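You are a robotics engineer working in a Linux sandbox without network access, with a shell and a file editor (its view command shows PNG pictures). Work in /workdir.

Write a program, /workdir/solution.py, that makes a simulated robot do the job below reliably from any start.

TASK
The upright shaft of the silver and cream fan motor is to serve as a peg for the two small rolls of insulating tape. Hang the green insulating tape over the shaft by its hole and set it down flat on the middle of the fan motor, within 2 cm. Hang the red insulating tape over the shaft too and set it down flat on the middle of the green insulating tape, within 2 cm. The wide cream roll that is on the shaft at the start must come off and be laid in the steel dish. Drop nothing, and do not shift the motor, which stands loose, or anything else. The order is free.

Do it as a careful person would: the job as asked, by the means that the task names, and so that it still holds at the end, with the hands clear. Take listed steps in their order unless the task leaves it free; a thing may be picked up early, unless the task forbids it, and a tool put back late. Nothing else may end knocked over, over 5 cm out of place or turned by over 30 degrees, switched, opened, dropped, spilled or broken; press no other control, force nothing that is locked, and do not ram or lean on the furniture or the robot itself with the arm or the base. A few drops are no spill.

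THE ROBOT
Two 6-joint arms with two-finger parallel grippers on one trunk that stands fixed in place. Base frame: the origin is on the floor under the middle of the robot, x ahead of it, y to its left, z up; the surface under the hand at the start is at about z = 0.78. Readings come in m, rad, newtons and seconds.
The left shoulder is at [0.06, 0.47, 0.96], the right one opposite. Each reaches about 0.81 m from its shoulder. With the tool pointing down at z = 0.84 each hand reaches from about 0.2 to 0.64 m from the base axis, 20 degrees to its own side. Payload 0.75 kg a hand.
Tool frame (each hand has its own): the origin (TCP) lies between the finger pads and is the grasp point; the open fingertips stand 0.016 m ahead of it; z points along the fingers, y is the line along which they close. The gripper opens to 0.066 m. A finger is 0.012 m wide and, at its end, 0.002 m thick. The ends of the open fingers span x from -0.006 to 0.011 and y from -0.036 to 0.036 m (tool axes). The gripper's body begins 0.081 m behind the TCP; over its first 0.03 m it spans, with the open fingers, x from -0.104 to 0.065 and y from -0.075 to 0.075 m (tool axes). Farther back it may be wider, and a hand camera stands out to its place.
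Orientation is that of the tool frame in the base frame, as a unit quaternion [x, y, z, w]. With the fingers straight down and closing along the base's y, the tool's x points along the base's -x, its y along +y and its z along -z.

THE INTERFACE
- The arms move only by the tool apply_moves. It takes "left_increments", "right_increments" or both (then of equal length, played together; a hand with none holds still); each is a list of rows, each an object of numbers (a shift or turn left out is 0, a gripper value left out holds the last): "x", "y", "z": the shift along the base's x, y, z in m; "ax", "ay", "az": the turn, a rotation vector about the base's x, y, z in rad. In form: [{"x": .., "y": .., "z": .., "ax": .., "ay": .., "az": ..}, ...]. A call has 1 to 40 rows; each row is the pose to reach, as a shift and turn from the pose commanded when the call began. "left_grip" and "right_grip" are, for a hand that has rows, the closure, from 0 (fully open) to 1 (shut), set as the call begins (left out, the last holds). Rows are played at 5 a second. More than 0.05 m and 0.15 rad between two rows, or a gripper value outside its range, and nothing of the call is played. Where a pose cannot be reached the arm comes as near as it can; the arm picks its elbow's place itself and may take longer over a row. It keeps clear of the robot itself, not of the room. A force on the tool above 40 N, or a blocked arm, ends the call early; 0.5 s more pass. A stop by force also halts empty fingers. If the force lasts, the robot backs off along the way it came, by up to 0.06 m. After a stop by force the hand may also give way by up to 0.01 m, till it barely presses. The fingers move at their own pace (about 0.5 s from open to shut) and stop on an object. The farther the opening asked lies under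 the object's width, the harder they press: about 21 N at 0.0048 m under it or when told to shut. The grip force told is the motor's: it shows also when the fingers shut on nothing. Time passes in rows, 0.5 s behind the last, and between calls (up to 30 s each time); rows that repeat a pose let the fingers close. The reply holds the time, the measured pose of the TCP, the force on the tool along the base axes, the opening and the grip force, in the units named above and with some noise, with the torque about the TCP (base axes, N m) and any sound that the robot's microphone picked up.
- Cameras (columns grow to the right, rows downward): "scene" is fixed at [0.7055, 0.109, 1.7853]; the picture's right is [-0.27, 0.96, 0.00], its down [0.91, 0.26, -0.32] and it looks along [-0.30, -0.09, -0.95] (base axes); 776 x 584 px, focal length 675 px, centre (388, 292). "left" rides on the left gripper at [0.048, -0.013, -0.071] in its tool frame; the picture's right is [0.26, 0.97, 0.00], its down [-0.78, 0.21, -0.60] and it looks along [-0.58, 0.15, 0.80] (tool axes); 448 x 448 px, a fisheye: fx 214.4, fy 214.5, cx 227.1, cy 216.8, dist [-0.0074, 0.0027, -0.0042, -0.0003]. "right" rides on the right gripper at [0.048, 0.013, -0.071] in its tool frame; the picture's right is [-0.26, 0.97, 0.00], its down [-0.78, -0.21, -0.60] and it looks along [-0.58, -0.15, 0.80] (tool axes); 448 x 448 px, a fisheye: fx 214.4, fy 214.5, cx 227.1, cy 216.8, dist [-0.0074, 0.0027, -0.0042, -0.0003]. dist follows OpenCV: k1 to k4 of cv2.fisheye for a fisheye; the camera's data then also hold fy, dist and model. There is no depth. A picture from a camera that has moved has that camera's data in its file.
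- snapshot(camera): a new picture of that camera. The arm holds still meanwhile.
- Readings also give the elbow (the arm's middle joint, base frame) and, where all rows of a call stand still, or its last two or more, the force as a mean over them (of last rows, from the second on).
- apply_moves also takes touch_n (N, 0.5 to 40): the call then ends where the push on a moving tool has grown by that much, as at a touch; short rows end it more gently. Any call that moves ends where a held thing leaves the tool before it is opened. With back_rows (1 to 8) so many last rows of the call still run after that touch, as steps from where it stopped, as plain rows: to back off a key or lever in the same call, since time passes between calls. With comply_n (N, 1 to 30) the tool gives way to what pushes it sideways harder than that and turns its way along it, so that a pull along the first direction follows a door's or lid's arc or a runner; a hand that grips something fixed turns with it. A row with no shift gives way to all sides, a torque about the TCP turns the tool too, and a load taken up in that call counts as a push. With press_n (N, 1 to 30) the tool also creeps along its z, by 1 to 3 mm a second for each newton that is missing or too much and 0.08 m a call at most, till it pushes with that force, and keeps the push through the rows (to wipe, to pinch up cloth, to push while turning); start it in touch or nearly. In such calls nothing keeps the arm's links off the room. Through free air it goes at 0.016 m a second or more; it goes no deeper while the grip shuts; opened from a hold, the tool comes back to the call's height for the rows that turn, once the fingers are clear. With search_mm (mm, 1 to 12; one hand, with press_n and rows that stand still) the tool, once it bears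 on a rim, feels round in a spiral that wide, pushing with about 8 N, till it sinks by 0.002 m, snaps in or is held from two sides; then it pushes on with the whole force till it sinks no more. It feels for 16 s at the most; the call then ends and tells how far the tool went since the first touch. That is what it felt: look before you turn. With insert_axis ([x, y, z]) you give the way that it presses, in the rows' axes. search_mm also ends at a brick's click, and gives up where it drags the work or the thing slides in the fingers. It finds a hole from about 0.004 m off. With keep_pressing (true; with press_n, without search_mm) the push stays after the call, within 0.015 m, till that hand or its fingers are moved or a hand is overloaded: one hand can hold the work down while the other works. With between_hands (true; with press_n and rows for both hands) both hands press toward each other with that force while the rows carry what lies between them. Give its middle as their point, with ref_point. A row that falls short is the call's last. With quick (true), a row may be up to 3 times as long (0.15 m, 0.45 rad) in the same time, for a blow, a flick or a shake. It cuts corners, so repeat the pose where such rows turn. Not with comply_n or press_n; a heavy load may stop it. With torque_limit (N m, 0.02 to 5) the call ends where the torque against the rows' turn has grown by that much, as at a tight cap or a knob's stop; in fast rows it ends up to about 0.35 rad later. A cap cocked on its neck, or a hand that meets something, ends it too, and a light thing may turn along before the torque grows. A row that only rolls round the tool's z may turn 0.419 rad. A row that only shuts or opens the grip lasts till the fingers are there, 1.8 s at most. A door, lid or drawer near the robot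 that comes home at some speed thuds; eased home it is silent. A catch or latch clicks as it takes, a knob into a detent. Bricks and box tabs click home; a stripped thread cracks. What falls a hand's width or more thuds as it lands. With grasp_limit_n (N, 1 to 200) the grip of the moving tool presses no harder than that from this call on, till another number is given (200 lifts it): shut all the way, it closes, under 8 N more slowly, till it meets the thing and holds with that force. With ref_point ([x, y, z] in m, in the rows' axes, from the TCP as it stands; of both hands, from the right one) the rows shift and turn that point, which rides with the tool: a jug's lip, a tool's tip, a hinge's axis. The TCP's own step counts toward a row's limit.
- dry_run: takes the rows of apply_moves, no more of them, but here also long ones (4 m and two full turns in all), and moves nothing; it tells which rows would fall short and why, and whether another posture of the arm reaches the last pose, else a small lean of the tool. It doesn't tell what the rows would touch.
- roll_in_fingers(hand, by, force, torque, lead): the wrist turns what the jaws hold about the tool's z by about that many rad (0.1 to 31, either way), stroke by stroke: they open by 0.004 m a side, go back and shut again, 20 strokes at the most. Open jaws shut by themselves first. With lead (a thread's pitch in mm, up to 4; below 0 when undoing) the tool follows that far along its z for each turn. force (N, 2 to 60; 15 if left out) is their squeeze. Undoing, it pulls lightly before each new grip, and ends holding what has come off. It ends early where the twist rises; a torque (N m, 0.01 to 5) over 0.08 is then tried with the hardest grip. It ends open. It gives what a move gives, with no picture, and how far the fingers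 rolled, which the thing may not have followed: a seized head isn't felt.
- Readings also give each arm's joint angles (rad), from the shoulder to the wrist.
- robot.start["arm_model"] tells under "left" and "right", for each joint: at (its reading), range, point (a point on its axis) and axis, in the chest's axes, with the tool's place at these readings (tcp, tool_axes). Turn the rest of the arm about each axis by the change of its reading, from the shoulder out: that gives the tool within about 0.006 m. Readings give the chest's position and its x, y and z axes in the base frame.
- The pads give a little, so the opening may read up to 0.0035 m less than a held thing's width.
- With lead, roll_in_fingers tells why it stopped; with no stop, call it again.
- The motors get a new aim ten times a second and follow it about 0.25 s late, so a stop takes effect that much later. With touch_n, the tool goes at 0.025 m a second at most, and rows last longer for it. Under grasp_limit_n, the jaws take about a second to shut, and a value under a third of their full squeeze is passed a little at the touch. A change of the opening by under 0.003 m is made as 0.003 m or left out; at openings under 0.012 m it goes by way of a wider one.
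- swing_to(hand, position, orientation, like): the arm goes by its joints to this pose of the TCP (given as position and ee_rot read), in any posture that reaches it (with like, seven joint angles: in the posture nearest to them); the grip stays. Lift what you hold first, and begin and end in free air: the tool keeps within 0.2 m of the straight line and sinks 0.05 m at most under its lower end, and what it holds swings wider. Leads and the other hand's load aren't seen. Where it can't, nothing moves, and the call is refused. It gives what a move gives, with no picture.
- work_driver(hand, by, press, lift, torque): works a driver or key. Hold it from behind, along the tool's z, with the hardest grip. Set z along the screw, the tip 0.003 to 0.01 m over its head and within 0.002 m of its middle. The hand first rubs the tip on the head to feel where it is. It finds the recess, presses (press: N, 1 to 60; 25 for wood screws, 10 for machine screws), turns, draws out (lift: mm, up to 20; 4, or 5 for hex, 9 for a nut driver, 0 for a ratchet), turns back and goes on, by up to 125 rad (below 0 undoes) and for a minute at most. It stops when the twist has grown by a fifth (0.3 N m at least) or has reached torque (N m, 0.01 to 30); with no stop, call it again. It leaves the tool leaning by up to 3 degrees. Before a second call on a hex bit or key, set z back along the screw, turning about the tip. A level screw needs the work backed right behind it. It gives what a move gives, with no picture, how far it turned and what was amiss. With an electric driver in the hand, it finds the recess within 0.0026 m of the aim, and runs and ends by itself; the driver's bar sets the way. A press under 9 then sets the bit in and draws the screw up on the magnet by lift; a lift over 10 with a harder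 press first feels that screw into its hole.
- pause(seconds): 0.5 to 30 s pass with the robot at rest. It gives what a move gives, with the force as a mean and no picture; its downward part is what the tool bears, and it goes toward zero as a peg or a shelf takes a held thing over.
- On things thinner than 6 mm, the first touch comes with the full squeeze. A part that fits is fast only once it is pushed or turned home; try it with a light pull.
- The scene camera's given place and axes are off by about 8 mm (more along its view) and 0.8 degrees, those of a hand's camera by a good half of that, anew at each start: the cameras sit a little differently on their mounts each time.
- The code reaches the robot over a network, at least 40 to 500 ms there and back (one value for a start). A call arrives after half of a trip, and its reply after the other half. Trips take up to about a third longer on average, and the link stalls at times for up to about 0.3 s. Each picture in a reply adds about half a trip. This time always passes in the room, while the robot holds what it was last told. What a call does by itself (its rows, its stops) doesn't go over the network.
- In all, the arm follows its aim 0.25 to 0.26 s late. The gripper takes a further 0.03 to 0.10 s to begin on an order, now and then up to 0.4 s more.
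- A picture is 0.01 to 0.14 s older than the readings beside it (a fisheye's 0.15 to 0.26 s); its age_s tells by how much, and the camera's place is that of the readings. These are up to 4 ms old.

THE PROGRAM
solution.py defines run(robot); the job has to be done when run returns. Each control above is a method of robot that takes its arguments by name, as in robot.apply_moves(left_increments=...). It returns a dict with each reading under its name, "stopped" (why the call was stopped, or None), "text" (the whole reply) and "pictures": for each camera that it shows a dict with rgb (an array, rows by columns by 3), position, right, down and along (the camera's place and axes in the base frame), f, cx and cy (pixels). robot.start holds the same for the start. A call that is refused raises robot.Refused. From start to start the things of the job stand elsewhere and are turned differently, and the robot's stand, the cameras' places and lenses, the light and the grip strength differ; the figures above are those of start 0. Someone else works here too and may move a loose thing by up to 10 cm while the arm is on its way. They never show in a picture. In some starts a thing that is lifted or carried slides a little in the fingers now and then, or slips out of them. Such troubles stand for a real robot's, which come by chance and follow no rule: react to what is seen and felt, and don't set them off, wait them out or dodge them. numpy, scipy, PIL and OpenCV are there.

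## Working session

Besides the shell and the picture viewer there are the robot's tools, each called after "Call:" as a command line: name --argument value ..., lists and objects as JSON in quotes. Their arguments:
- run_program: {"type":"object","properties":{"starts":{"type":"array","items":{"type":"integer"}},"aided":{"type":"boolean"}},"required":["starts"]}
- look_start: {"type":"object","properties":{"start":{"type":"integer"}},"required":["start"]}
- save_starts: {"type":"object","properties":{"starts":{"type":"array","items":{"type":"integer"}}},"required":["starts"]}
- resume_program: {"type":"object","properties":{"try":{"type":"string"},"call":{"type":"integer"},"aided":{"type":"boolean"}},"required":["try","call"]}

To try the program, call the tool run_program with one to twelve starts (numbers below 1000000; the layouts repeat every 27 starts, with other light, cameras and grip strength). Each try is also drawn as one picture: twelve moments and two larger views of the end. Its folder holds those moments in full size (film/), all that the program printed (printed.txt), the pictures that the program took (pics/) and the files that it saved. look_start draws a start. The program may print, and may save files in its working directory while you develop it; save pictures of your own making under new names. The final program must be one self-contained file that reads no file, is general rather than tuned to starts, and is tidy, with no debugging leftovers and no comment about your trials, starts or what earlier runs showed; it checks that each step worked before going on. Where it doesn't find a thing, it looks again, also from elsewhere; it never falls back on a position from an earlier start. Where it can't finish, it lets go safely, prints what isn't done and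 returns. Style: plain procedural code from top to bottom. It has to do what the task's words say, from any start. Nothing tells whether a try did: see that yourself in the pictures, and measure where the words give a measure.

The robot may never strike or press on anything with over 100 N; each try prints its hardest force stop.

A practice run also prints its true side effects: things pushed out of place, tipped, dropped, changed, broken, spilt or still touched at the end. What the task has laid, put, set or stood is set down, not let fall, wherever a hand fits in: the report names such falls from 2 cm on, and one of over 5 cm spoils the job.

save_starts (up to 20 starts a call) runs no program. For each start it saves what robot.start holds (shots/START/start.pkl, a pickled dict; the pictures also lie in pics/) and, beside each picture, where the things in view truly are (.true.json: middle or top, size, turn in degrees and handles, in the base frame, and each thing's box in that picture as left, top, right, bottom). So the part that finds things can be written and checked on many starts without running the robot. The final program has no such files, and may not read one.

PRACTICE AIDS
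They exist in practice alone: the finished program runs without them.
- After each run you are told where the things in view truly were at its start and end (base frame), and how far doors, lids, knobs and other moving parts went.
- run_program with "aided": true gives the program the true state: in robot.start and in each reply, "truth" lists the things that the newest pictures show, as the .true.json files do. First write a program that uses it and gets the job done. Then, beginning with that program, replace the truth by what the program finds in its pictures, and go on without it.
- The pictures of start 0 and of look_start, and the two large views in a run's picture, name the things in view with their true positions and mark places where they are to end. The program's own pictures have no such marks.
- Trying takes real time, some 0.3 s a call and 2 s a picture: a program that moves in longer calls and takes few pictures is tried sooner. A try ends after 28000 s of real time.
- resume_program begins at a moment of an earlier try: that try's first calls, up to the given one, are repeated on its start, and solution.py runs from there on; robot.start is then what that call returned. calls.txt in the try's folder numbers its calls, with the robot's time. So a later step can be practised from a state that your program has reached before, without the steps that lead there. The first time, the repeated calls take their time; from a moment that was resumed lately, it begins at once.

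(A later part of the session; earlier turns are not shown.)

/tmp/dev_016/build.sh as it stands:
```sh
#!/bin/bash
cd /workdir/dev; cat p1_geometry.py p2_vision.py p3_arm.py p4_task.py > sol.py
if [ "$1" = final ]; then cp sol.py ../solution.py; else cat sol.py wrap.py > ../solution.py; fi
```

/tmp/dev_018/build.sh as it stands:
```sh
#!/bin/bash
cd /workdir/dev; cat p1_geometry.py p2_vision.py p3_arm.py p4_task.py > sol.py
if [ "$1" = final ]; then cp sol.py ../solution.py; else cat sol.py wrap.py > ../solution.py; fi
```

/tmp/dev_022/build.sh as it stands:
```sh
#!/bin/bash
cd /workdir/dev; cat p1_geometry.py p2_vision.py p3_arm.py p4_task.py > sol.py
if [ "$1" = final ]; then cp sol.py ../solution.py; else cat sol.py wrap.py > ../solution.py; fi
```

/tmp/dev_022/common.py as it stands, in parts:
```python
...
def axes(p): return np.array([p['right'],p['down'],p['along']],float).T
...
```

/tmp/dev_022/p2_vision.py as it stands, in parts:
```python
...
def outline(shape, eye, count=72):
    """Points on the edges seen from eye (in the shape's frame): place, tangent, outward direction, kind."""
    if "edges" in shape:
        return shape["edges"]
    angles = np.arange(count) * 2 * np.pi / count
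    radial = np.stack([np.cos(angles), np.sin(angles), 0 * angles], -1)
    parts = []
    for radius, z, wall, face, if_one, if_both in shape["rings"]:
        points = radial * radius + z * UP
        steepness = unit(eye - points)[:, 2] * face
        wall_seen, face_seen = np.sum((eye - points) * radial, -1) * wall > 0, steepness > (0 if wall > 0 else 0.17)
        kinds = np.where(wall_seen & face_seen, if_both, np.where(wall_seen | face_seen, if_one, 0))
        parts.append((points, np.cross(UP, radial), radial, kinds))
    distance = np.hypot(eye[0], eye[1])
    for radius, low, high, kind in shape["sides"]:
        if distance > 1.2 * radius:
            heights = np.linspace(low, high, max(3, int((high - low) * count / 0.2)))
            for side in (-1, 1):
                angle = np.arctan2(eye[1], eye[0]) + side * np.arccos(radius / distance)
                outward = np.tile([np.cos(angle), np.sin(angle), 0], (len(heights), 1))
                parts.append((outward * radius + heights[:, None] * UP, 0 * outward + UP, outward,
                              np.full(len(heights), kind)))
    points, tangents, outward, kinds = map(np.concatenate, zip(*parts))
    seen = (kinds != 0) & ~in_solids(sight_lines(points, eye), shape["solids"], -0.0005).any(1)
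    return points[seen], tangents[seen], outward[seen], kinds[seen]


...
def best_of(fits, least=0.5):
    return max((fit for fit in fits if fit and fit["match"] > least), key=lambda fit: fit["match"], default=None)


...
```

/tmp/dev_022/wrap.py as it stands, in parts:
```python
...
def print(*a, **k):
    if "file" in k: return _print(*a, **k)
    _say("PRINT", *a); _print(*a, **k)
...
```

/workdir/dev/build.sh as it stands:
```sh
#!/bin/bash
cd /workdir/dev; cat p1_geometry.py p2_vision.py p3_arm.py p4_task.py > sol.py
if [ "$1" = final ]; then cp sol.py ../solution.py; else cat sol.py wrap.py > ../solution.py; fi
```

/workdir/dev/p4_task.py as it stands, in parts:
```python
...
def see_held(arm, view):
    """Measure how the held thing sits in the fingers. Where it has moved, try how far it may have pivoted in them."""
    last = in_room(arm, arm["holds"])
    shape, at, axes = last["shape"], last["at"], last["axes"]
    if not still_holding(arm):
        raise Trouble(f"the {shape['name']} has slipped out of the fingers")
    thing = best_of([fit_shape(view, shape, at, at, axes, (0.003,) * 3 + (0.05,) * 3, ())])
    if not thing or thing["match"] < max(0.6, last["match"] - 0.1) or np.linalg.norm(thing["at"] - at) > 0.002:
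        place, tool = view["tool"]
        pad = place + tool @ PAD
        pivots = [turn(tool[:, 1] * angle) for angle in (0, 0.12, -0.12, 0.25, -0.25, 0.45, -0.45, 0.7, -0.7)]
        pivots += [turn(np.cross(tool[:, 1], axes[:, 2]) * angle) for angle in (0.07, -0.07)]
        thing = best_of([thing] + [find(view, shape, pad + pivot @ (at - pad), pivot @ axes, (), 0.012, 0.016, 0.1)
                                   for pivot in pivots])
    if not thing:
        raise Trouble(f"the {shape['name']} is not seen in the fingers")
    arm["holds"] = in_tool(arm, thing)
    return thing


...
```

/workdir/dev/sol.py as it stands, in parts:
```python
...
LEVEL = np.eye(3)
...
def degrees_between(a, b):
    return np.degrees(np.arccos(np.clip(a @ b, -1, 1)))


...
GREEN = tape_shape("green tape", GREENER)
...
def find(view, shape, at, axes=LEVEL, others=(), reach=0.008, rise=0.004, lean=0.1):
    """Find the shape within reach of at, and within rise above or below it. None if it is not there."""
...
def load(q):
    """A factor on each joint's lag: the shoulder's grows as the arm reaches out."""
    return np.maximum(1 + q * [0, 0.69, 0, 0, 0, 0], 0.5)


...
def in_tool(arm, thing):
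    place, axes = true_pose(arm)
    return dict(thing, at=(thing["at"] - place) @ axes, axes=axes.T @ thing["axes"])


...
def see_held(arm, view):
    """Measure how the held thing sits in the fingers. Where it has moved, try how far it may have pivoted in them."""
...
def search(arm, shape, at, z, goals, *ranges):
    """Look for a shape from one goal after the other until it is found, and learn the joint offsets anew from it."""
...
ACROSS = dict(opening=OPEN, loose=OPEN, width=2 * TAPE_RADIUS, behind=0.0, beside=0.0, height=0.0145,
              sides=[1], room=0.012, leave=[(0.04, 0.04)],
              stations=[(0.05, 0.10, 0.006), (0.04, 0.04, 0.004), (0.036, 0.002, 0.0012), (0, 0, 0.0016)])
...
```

View /tmp/m.png

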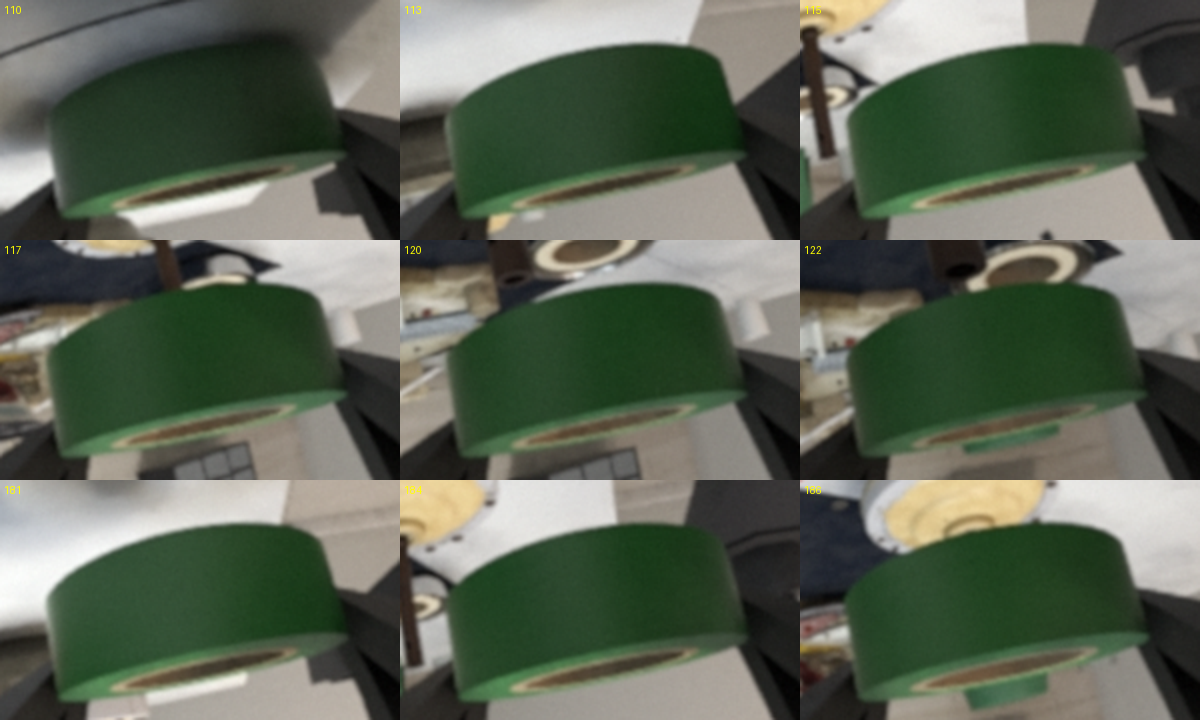

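View /tmp/m2.png

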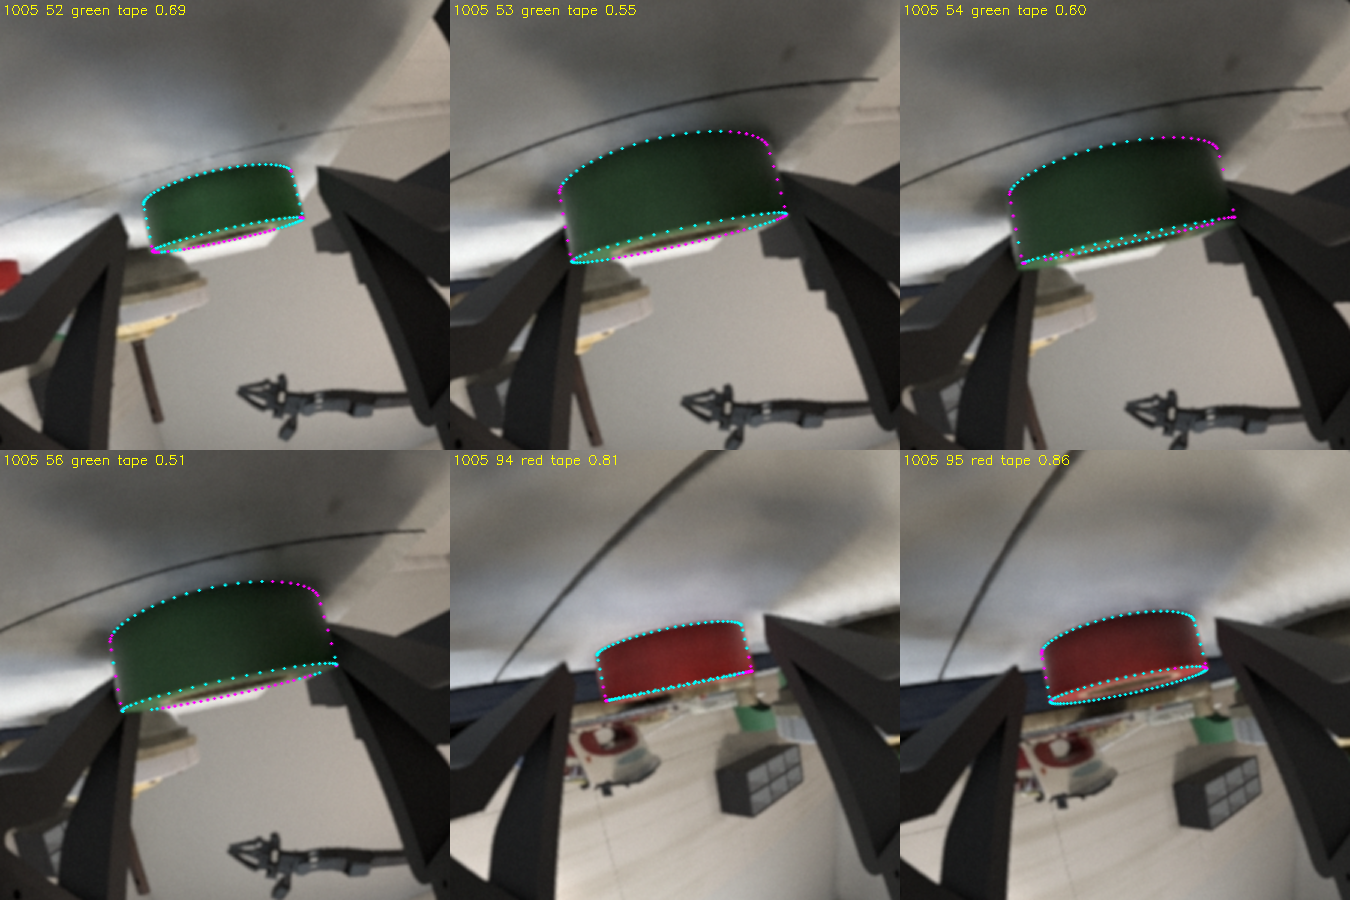

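```bash
cd /workdir; cat dev/show.py | head -30; cat > /tmp/rep.py <<'EOF'
import sys; sys.path.insert(0,'/workdir/dev')
import show, sol, numpy as np, cv2
from sol import *
from PIL import Image
np.set_printoptions(precision=1,suppress=True,linewidth=200)
run='027_start1005'; R=show.load(run); r=R[53]; v0=show.view(run,r); place,tool=v0['tool']
def view(n,gap):
    im=cv2.GaussianBlur(np.array(Image.open('/workdir/runs/026_start1005/pics/%s_right.png'%n).convert('RGB')).astype(np.float32),(0,0),0.7)
    return dict(v0,image=im,blurred=cv2.GaussianBlur(im,(0,0),2),gap=gap)
sol.true_pose=lambda arm,q=None:(place,tool)
for n in ('076','108','152'):
    f=find(view(n,0.066),GREEN,r['fit']['at'],LEVEL,(),0.012,0.006,0.02); print(n,f and ('%.2f'%f['match'],(f['at']-r['fit']['at'])*1000,np.degrees(f['axes'][:2,2])))
arm=dict(gap=0.0596,grip=ACROSS); arm['holds']=sol.in_tool(arm,r['fit']); arm['holds']['at'][1]=0
for n in ('110','113','115','117','120','122'):
    f=sol.see_held(arm,view(n,0.0596)); print(n,'%.2f'%f['match'],arm['holds']['at']*1000,np.degrees(f['axes'][:2,2]))
EOF
python /tmp/rep.py
```

```text
"""show.py run out cols ids... : overlays of recorded fits"""
import glob,sys,pickle,cv2,numpy as np
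sys.path.insert(0,'/workdir/dev')
import sol
from mont import mont
def load(run): return pickle.load(open(f'/workdir/runs/{run}/rec.pkl','rb'))[0]
def rgb(run,pic): return cv2.imread(sorted(f for f in glob.glob(f'/workdir/runs/{run}/pics/*.png') if '/000_' not in f)[pic])[...,::-1].copy()
def view(run,r):
    v=dict(r['view']); v['rgb']=rgb(run,r['pic']); v['image']=cv2.GaussianBlur(v['rgb'].astype(np.float32),(0,0),0.7); v['blurred']=cv2.GaussianBlur(v['image'],(0,0),2); return v
def draw(v,fits,others=(),size=150,out=450,at=None):
    f0=[f for f in fits if f]
    c=sol.project(v,(f0[0]['at']+f0[0]['axes'][:,2]*(0.02 if 'motor' in f0[0]['shape']['name'] else 0.015)) if at is None else at); s=out/(2*size)
    o=np.clip(c-size,0,np.array(v['rgb'].shape[1::-1])-2*size).astype(int)
    im=cv2.resize(v['rgb'][o[1]:o[1]+2*size,o[0]:o[0]+2*size],(out,out),interpolation=cv2.INTER_CUBIC)
    for f in f0:
        P,uv,n,K=sol.edges_in_view(v,f['shape'],f['at'],f['axes'],others)
        if not len(P): continue
        sh,st=sol.nearest_edges(v,uv,n,K,2)
        for u,g in zip(uv,(st>8)&(np.abs(sh)<1)): cv2.circle(im,tuple(np.round(((u-o+0.5)*s-0.5)*16).astype(int).tolist()),16,(0,255,255) if g else (255,0,255),-1,cv2.LINE_AA,4)
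    return im
if __name__=='__main__':
    run=sys.argv[1]; R=load(run); ids=list(map(int,sys.argv[4:]))
    mont([draw(view(run,R[i]),[R[i]['fit']],R[i]['others'],at=None if R[i]['fit'] else R[i]['args'][0]) for i in ids],int(sys.argv[3]),sys.argv[2],['%d %s %.2f'%(i,R[i]['name'],R[i]['fit']['match'] if R[i]['fit'] else 0) for i in ids])
076 ('0.56', array([-1.1,  0.6, -0.9]), array([-0. ,  3.1]))
108 ('0.64', array([ 0.2,  1.3, -1.5]), array([-0.5,  0.1]))
152 ('0.62', array([ 1.3,  0.3, -0.8]), array([-1., -0.]))
110 0.58 [19.2  0.3 16.7] [-0.1  4.2]
113 0.68 [18.8 -0.1 17.3] [0.2 4.2]
115 0.74 [18.6 -0.5 17.5] [-0.1  4.2]
117 0.70 [18.7 -0.7 17.7] [0.2 4.3]
120 0.72 [17.2 -0.4 15.3] [-0.2 -0.6]
122 0.65 [22.3  0.4 24.1] [ 2.4 31.7]
```

```bash
cd /workdir; cat > /tmp/mkseq.py <<'EOF'
import sys,glob,re,pickle; sys.path.insert(0,'/workdir/dev')
import numpy as np
seqs=[]
for d in sorted(glob.glob('/workdir/runs/02[1-7]_start*')+glob.glob('/workdir/runs/01[89]_start*')):
    try: R=pickle.load(open(d+'/rec.pkl','rb'))[0]; L=open(d+'/log.txt').read().split('\n')
    except Exception: continue
    snaps=[int(l.split()[0]) for l in open(d+'/calls.txt') if 'snapshot' in l]
    pics=sorted(f for f in glob.glob(d+'/pics/*.png') if '/000_' not in f)
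    if len(pics)!=len(snaps): print('skip',d); continue
    cur=None; lean=None; lastn=None
    for l in L:
        w=l.split()
        if len(w)<3: continue
        m=re.search(r"GRIP.*'lean': (\d+)",l)
        if m: lean=int(m.group(1))
        m=re.search(r'#(\d+) find',l)
        if m and cur is None: lastn=int(m.group(1))
        m=re.search(r'gap 0 -> ([\d.]+)',l)
        if m and float(m.group(1))>0.05: cur=dict(run=d.split('/')[-1],lean=lean,gap=float(m.group(1)),r=R[lastn],c0=int(w[0]))
        elif cur and ('gap 0.066' in l or 'afresh' in l or 'STOPPED' in l):
            cur['end']=l.strip()[:90]; cur['pics']=[p for p,c in zip(pics,snaps) if cur['c0']<c<=int(w[0])]; seqs.append(cur); cur=None
# the unaided run, with the camera of its replay
base=[s for s in seqs if s['run']=='027_start1005'][0]
for ns in (('110','113','115','117','120','122'),('179','181','184','186','188','190','192','199','202','204')):
    seqs.append(dict(base,run='026_start1005',pics=['/workdir/runs/026_start1005/pics/%s_right.png'%n for n in ns],end='x'))
pickle.dump(seqs,open('/tmp/seqs.pkl','wb')); print(len(seqs),sum(len(s['pics']) for s in seqs),np.unique([s['lean'] for s in seqs],return_counts=True))
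EOF
python /tmp/mkseq.py
cat > /tmp/evh.py <<'EOF'
import sys,pickle,importlib; sys.path.insert(0,'/workdir/dev')
import numpy as np, cv2
sol=importlib.import_module(sys.argv[1]); least=int(sys.argv[2])
np.set_printoptions(precision=1,suppress=True,linewidth=200)
seqs=[s for s in pickle.load(open('/tmp/seqs.pkl','rb')) if s['lean']>=least]
steps=[]; matches=[]
for s in seqs:
    r=s['r']; v0=r['view']; place,tool=v0['tool']; sol.true_pose=lambda arm,q=None:(place,tool)
    shape=sol.GREEN if r['name'][0]=='g' else sol.RED
    arm=dict(gap=s['gap'],grip=sol.ACROSS); arm['holds']=sol.in_tool(arm,dict(r['fit'],shape=shape)); arm['holds']['at'][1]=0
    out=[]; big=False
    for k,p in enumerate(s['pics']):
        im=cv2.GaussianBlur(cv2.imread(p)[...,::-1].astype(np.float32),(0,0),0.7); last=arm['holds']
        try: f=sol.see_held(arm,dict(v0,image=im,blurred=cv2.GaussianBlur(im,(0,0),2),gap=s['gap']))
        except sol.Trouble: out.append('LOST'); big=True; continue
        up=arm['holds']['axes'][:,2]; a=sol.degrees_between(up,last['axes'][:,2]); matches.append((s['lean'],f['match']))
        out.append('%.0f(%.2f)'%(np.degrees(np.arctan2(-up[0],-up[2])),f['match'])); big|=a>2.2; steps.append((s['lean'],a))
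    if big and len(sys.argv)>3: print(s['run'],r['name'][0],s['lean'],' '.join(out),'' if 'gap' in s['end'] else s['end'][44:])
steps,matches=np.array(steps),np.array(matches)
for lean in np.unique(steps[:,0]):
    a,m=steps[steps[:,0]==lean,1],matches[matches[:,0]==lean,1]; print('lean %d n %d step median %.2f 90%% %.2f >2.2: %d | match min %.2f 5%% %.2f median %.2f'%(lean,len(a),np.median(a),np.percentile(a,90),(a>2.2).sum(),m.min(),np.percentile(m,5),np.median(m)))
EOF
cp dev/sol.py dev/sol_old.py; time OMP_NUM_THREADS=1 python /tmp/evh.py sol_old 0 v
```

```text
136 1225 (array([32, 36, 40, 44, 48, 52]), array([ 2, 37, 30, 12, 14, 41]))
018_start28 g 44 44(0.76) 44(0.81) 44(0.82) 44(0.90) 41(0.80) 41(0.77) 41(0.75) 41(0.67) 41(0.67) 41(0.69) 
018_start32 g 40 40(0.77) 40(0.77) 40(0.81) 40(0.74) 41(0.74) 40(0.77) 37(0.69) 37(0.61) 37(0.62) 
019_start32 g 40 41(0.78) 41(0.78) 36(0.78) 31(0.75) 31(0.77) 31(0.72) 31(0.74) 31(0.74) ecause the right hand cannot reach [0.5 0.1 1.
019_start35 g 40 40(0.75) 40(0.77) 37(0.82) 36(0.84) 37(0.80) 37(0.74) 37(0.79) 37(0.70) 37(0.64) 37(0.66) 
019_start62 g 40 41(0.73) 41(0.74) 38(0.83) 34(0.75) 34(0.73) 34(0.70) 34(0.64) 34(0.65) 34(0.62) 
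019_start62 r 40 40(0.72) 40(0.77) 40(0.77) 37(0.79) 36(0.76) 36(0.76) 36(0.62) 36(0.61) 32(0.67) 32(0.65) 
019_start8 r 36 37(0.67) 32(0.77) ecause the red tape has slid to the fingertips
021_start56 g 36 37(0.68) 36(0.72) 33(0.72) 33(0.79) 33(0.77) 33(0.74) 33(0.73) 33(0.66) 33(0.65) 33(0.63) 
021_start56 r 36 37(0.69) 32(0.78) ecause the red tape has slid to the fingertips
021_start56 r 36 37(0.72) 37(0.79) 30(0.76) 30(0.77) 30(0.77) 30(0.74) 30(0.60) 30(0.62) 30(0.64) 30(0.63) 
021_start64 r 40 40(0.71) 41(0.75) 41(0.77) 41(0.80) 41(0.75) 38(0.73) 38(0.63) 38(0.62) 38(0.60) 
021_start65 r 40 40(0.71) 40(0.81) 40(0.80) 40(0.76) 40(0.80) 40(0.79) 40(0.70) 40(0.68) 36(0.67) 
022_start72 g 52 52(0.78) 52(0.79) 46(0.89) 46(0.84) 47(0.74) 46(0.74) 43(0.77) 43(0.71) 39(0.64) 
022_start75 g 52 52(0.68) 56(0.73) 52(0.69) 53(0.60) 55(0.77) 53(0.79) 53(0.78) 53(0.73) 54(0.63) 54(0.72) 54(0.69) 
023_start79 r 52 50(0.82) 50(0.92) 50(0.90) 50(0.93) 50(0.88) 50(0.94) 50(0.87) 50(0.79) 50(0.81) 50(0.85) 
025_start86 g 44 44(0.78) 44(0.82) 44(0.89) 44(0.82) 41(0.79) 41(0.72) 41(0.74) 39(0.64) 39(0.62) 39(0.61) 
025_start86 r 44 45(0.73) 45(0.76) 41(0.78) 41(0.77) 41(0.72) 41(0.75) 38(0.64) 38(0.60) 38(0.64) 
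025_start87 g 52 52(0.85) 52(0.93) 52(0.87) 52(0.87) 49(0.81) 49(0.84) 49(0.82) 49(0.78) 49(0.79) 49(0.78) 
025_start91 r 40 41(0.71) 41(0.78) 37(0.76) 37(0.75) 37(0.72) 37(0.68) 37(0.61) 37(0.64) 37(0.64) 
027_start1005 g 52 55(0.59) 55(0.76) 55(0.73) 55(0.64) 55(0.63) 57(0.63) 57(0.61) 57(0.65) 55(0.66) 55(0.65) 55(0.60) 
027_start1005 r 52 57(0.64) 54(0.80) 57(0.75) 56(0.78) 57(0.74) 55(0.77) 55(0.72) 56(0.65) 56(0.64) 56(0.75) 
026_start1005 g 52 56(0.58) 56(0.68) 56(0.74) 56(0.70) 51(0.72) 86(0.65) 
lean 32 n 19 step median 0.25 90% 0.62 >2.2: 0 | match min 0.60 5% 0.62 median 0.72
lean 36 n 328 step median 0.16 90% 0.38 >2.2: 4 | match min 0.60 5% 0.63 median 0.74
lean 40 n 267 step median 0.14 90% 0.38 >2.2: 11 | match min 0.60 5% 0.64 median 0.75
lean 44 n 107 step median 0.13 90% 0.36 >2.2: 5 | match min 0.60 5% 0.65 median 0.77
lean 48 n 136 step median 0.12 90% 0.27 >2.2: 0 | match min 0.71 5% 0.76 median 0.87
lean 52 n 368 step median 0.14 90% 0.60 >2.2: 16 | match min 0.58 5% 0.65 median 0.82
real	3m21.633s
user	3m14.562s
sys	0m8.576s
```

```bash
cd /workdir; python - <<'EOF'
def sub(p, a, b):
    s=open(p).read(); assert s.count(a)==1, (p,a); open(p,'w').write(s.replace(a,b))
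sub('dev/p2_vision.py','''        wall_seen, face_seen = np.sum((eye - points) * radial, -1) * wall > 0, steepness > (0 if wall > 0 else 0.17)
''','''        wall_seen = np.sum((eye - points) * radial, -1) * wall > 0
        # Seen nearly edge-on, a face's far rim and its inner edges can't be told from its near rim.
        face_seen = steepness > (np.where(wall_seen, 0, 0.1) if wall > 0 else 0.17)
''')
sub('dev/p4_task.py','''        thing = best_of([thing] + [find(view, shape, pad + pivot @ (at - pad), pivot @ axes, (), 0.012, 0.016, 0.1)
                                   for pivot in pivots])
''','''        fits = [find(view, shape, pad + pivot @ (at - pad), pivot @ axes, (), 0.012, 0.016, 0.1) for pivot in pivots]
        thing = max(filter(None, [thing] + fits), default=None,
                    key=lambda fit: fit["match"] - 0.005 * degrees_between(fit["axes"][:, 2], axes[:, 2]))
''')
EOF
dev/build.sh; time OMP_NUM_THREADS=1 python /tmp/evh.py sol 0 v
```

```text
018_start28 g 44 44(0.76) 44(0.81) 44(0.82) 44(0.90) 41(0.80) 41(0.77) 41(0.75) 41(0.67) 41(0.67) 41(0.69) 
018_start32 g 40 40(0.77) 40(0.77) 40(0.81) 40(0.74) 41(0.74) 40(0.77) 37(0.69) 37(0.61) 37(0.62) 
019_start32 g 40 41(0.78) 41(0.78) 36(0.78) 31(0.75) 31(0.77) 31(0.72) 31(0.74) 31(0.74) ecause the right hand cannot reach [0.5 0.1 1.
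019_start35 g 40 40(0.75) 40(0.77) 37(0.82) 36(0.84) 37(0.80) 37(0.74) 37(0.79) 37(0.70) 37(0.64) 37(0.66) 
019_start62 g 40 41(0.73) 41(0.74) 38(0.83) 34(0.75) 34(0.73) 34(0.70) 34(0.64) 34(0.65) 34(0.62) 
019_start62 r 40 40(0.72) 40(0.77) 40(0.77) 37(0.79) 36(0.76) 36(0.76) 36(0.62) 36(0.61) 32(0.67) 32(0.65) 
019_start8 r 36 37(0.67) 32(0.77) ecause the red tape has slid to the fingertips
021_start56 g 36 37(0.68) 36(0.72) 33(0.72) 33(0.79) 33(0.77) 33(0.74) 33(0.73) 33(0.66) 33(0.65) 33(0.63) 
021_start56 r 36 37(0.69) 32(0.78) ecause the red tape has slid to the fingertips
021_start56 r 36 37(0.72) 37(0.79) 30(0.76) 30(0.76) 30(0.77) 30(0.73) 30(0.60) 30(0.63) 30(0.65) 30(0.63) 
021_start64 r 40 40(0.71) 41(0.75) 41(0.77) 41(0.80) 41(0.75) 38(0.73) 38(0.63) 38(0.62) 38(0.60) 
021_start65 r 40 40(0.71) 40(0.81) 40(0.80) 40(0.76) 40(0.80) 40(0.79) 40(0.70) 40(0.68) 36(0.67) 
022_start72 g 52 52(0.70) 52(0.91) 46(0.89) 46(0.84) 47(0.74) 46(0.73) 43(0.77) 43(0.71) 39(0.64) 
023_start79 r 52 51(0.76) 51(0.97) 50(0.88) 50(0.89) 51(0.89) 50(0.90) 50(0.84) 51(0.85) 50(0.88) 50(0.90) 
025_start86 g 44 44(0.78) 44(0.82) 44(0.89) 44(0.82) 41(0.79) 41(0.72) 41(0.74) 39(0.64) 39(0.62) 39(0.61) 
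025_start86 r 44 45(0.73) 45(0.76) 41(0.78) 41(0.77) 41(0.72) 41(0.75) 38(0.64) 38(0.60) 38(0.64) 
025_start87 g 52 52(0.82) 52(0.88) 53(0.90) 52(0.93) 49(0.82) 49(0.84) 49(0.82) 49(0.79) 49(0.79) 49(0.80) 
025_start91 r 40 41(0.71) 41(0.78) 37(0.76) 37(0.75) 37(0.72) 37(0.68) 37(0.61) 37(0.64) 37(0.64) 
lean 32 n 19 step median 0.25 90% 0.62 >2.2: 0 | match min 0.60 5% 0.62 median 0.72
lean 36 n 328 step median 0.16 90% 0.38 >2.2: 4 | match min 0.60 5% 0.63 median 0.74
lean 40 n 267 step median 0.15 90% 0.38 >2.2: 11 | match min 0.60 5% 0.64 median 0.75
lean 44 n 107 step median 0.13 90% 0.36 >2.2: 5 | match min 0.60 5% 0.65 median 0.77
lean 48 n 136 step median 0.12 90% 0.27 >2.2: 0 | match min 0.71 5% 0.76 median 0.87
lean 52 n 368 step median 0.23 90% 0.60 >2.2: 5 | match min 0.63 5% 0.73 median 0.88
real	2m48.236s
user	2m45.700s
sys	0m4.242s
```

```bash
cd /workdir; cat > /tmp/evt.py <<'EOF'
import sys,glob,pickle,importlib; sys.path.insert(0,'/workdir/dev')
import numpy as np, show
sol=importlib.import_module(sys.argv[1])
SH={'green tape':sol.GREEN,'red tape':sol.RED,'cream roll':sol.ROLL,'steel dish':sol.DISH}
res=[]
for d in sorted(glob.glob('/workdir/runs/02[1-7]_start*')):
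    run=d.split('/')[-1]
    try: R=show.load(run)
    except Exception: continue
    for r in R:
        if r['fit'] and r['args'][2] in ((0.012,0.006,0.02),(0.02,0.01,0.1)):
            sh=r['fit']['shape']; at,axes,a,k=r['args']
            f=sol.find(show.view(run,r),sh,at,axes,r['others'],*a)
            v=r['view']; steep=(v['eye'][2]-at[2]-0.019)/np.linalg.norm(v['eye']-at)
            res.append((run,r['n'],r['name'],steep,r['fit']['match'],sol.degrees_between(r['fit']['axes'][:,2],axes[:,2]),f['match'] if f else 0,sol.degrees_between(f['axes'][:,2],axes[:,2]) if f else 99,np.linalg.norm(f['at']-r['fit']['at'])*1000 if f else 99))
for name in ('tape','roll','dish','motor'):
  for lo,hi in ((-1,0.09),(0.09,0.14),(0.14,1)):
    A=np.array([x[3:] for x in res if name in x[2] and lo<=x[3]<hi])
    if len(A): print(name,lo,hi,len(A),'old match min %.2f med %.2f tilt 90%% %.1f max %.1f | new match min %.2f med %.2f tilt 90%% %.1f max %.1f | moved 90%% %.1f max %.1f'%(A[:,1].min(),np.median(A[:,1]),np.percentile(A[:,2],90),A[:,2].max(),A[:,3].min(),np.median(A[:,3]),np.percentile(A[:,4],90),A[:,4].max(),np.percentile(A[:,5],90),A[:,5].max()))
for x in res:
    if x[8]>2.5 or x[7]>2.2 or x[6]<0.55: print(*x[:3],np.round(x[3:],2))
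EOF
time OMP_NUM_THREADS=1 python /tmp/evt.py sol
```

```text
tape -1 0.09 36 old match min 0.55 med 0.81 tilt 90% 1.7 max 2.8 | new match min 0.69 med 0.85 tilt 90% 0.8 max 1.0 | moved 90% 1.1 max 2.0
tape 0.09 0.14 30 old match min 0.77 med 0.88 tilt 90% 0.5 max 0.9 | new match min 0.72 med 0.86 tilt 90% 0.6 max 0.9 | moved 90% 0.5 max 1.2
tape 0.14 1 313 old match min 0.68 med 0.88 tilt 90% 0.8 max 1.6 | new match min 0.68 med 0.88 tilt 90% 0.8 max 1.6 | moved 90% 0.0 max 0.0
roll 0.14 1 186 old match min 0.77 med 0.89 tilt 90% 0.7 max 1.5 | new match min 0.77 med 0.89 tilt 90% 0.7 max 1.5 | moved 90% 0.0 max 0.0
dish 0.14 1 172 old match min 0.63 med 0.93 tilt 90% 0.9 max 1.5 | new match min 0.63 med 0.93 tilt 90% 0.9 max 1.5 | moved 90% 0.0 max 0.0
motor 0.14 1 349 old match min 0.60 med 0.79 tilt 90% 0.6 max 1.6 | new match min 0.60 med 0.79 tilt 90% 0.6 max 1.6 | moved 90% 0.0 max 0.0
real	1m52.160s
user	1m49.933s
sys	0m1.735s
```

```bash
cd /workdir; rm dev/sol_old.py; dev/build.sh final; python - <<'EOF'
import ast,re
s=open('/workdir/solution.py').read(); t=ast.parse(s)
defs=[n.name for n in t.body if isinstance(n,(ast.FunctionDef,ast.ClassDef))]
consts=[x.id for n in t.body if isinstance(n,ast.Assign) for tg in n.targets for x in ast.walk(tg) if isinstance(x,ast.Name)]
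used=[n.id for n in ast.walk(t) if isinstance(n,ast.Name) and isinstance(n.ctx,ast.Load)]
print('unused',[d for d in defs+consts if d not in used], len(s.split('\n')),'lines; max',max(map(len,s.split('\n'))))
EOF
cp solution.py /tmp/final_v2.py
```

```text
unused ['run'] 1055 lines; max 119
```

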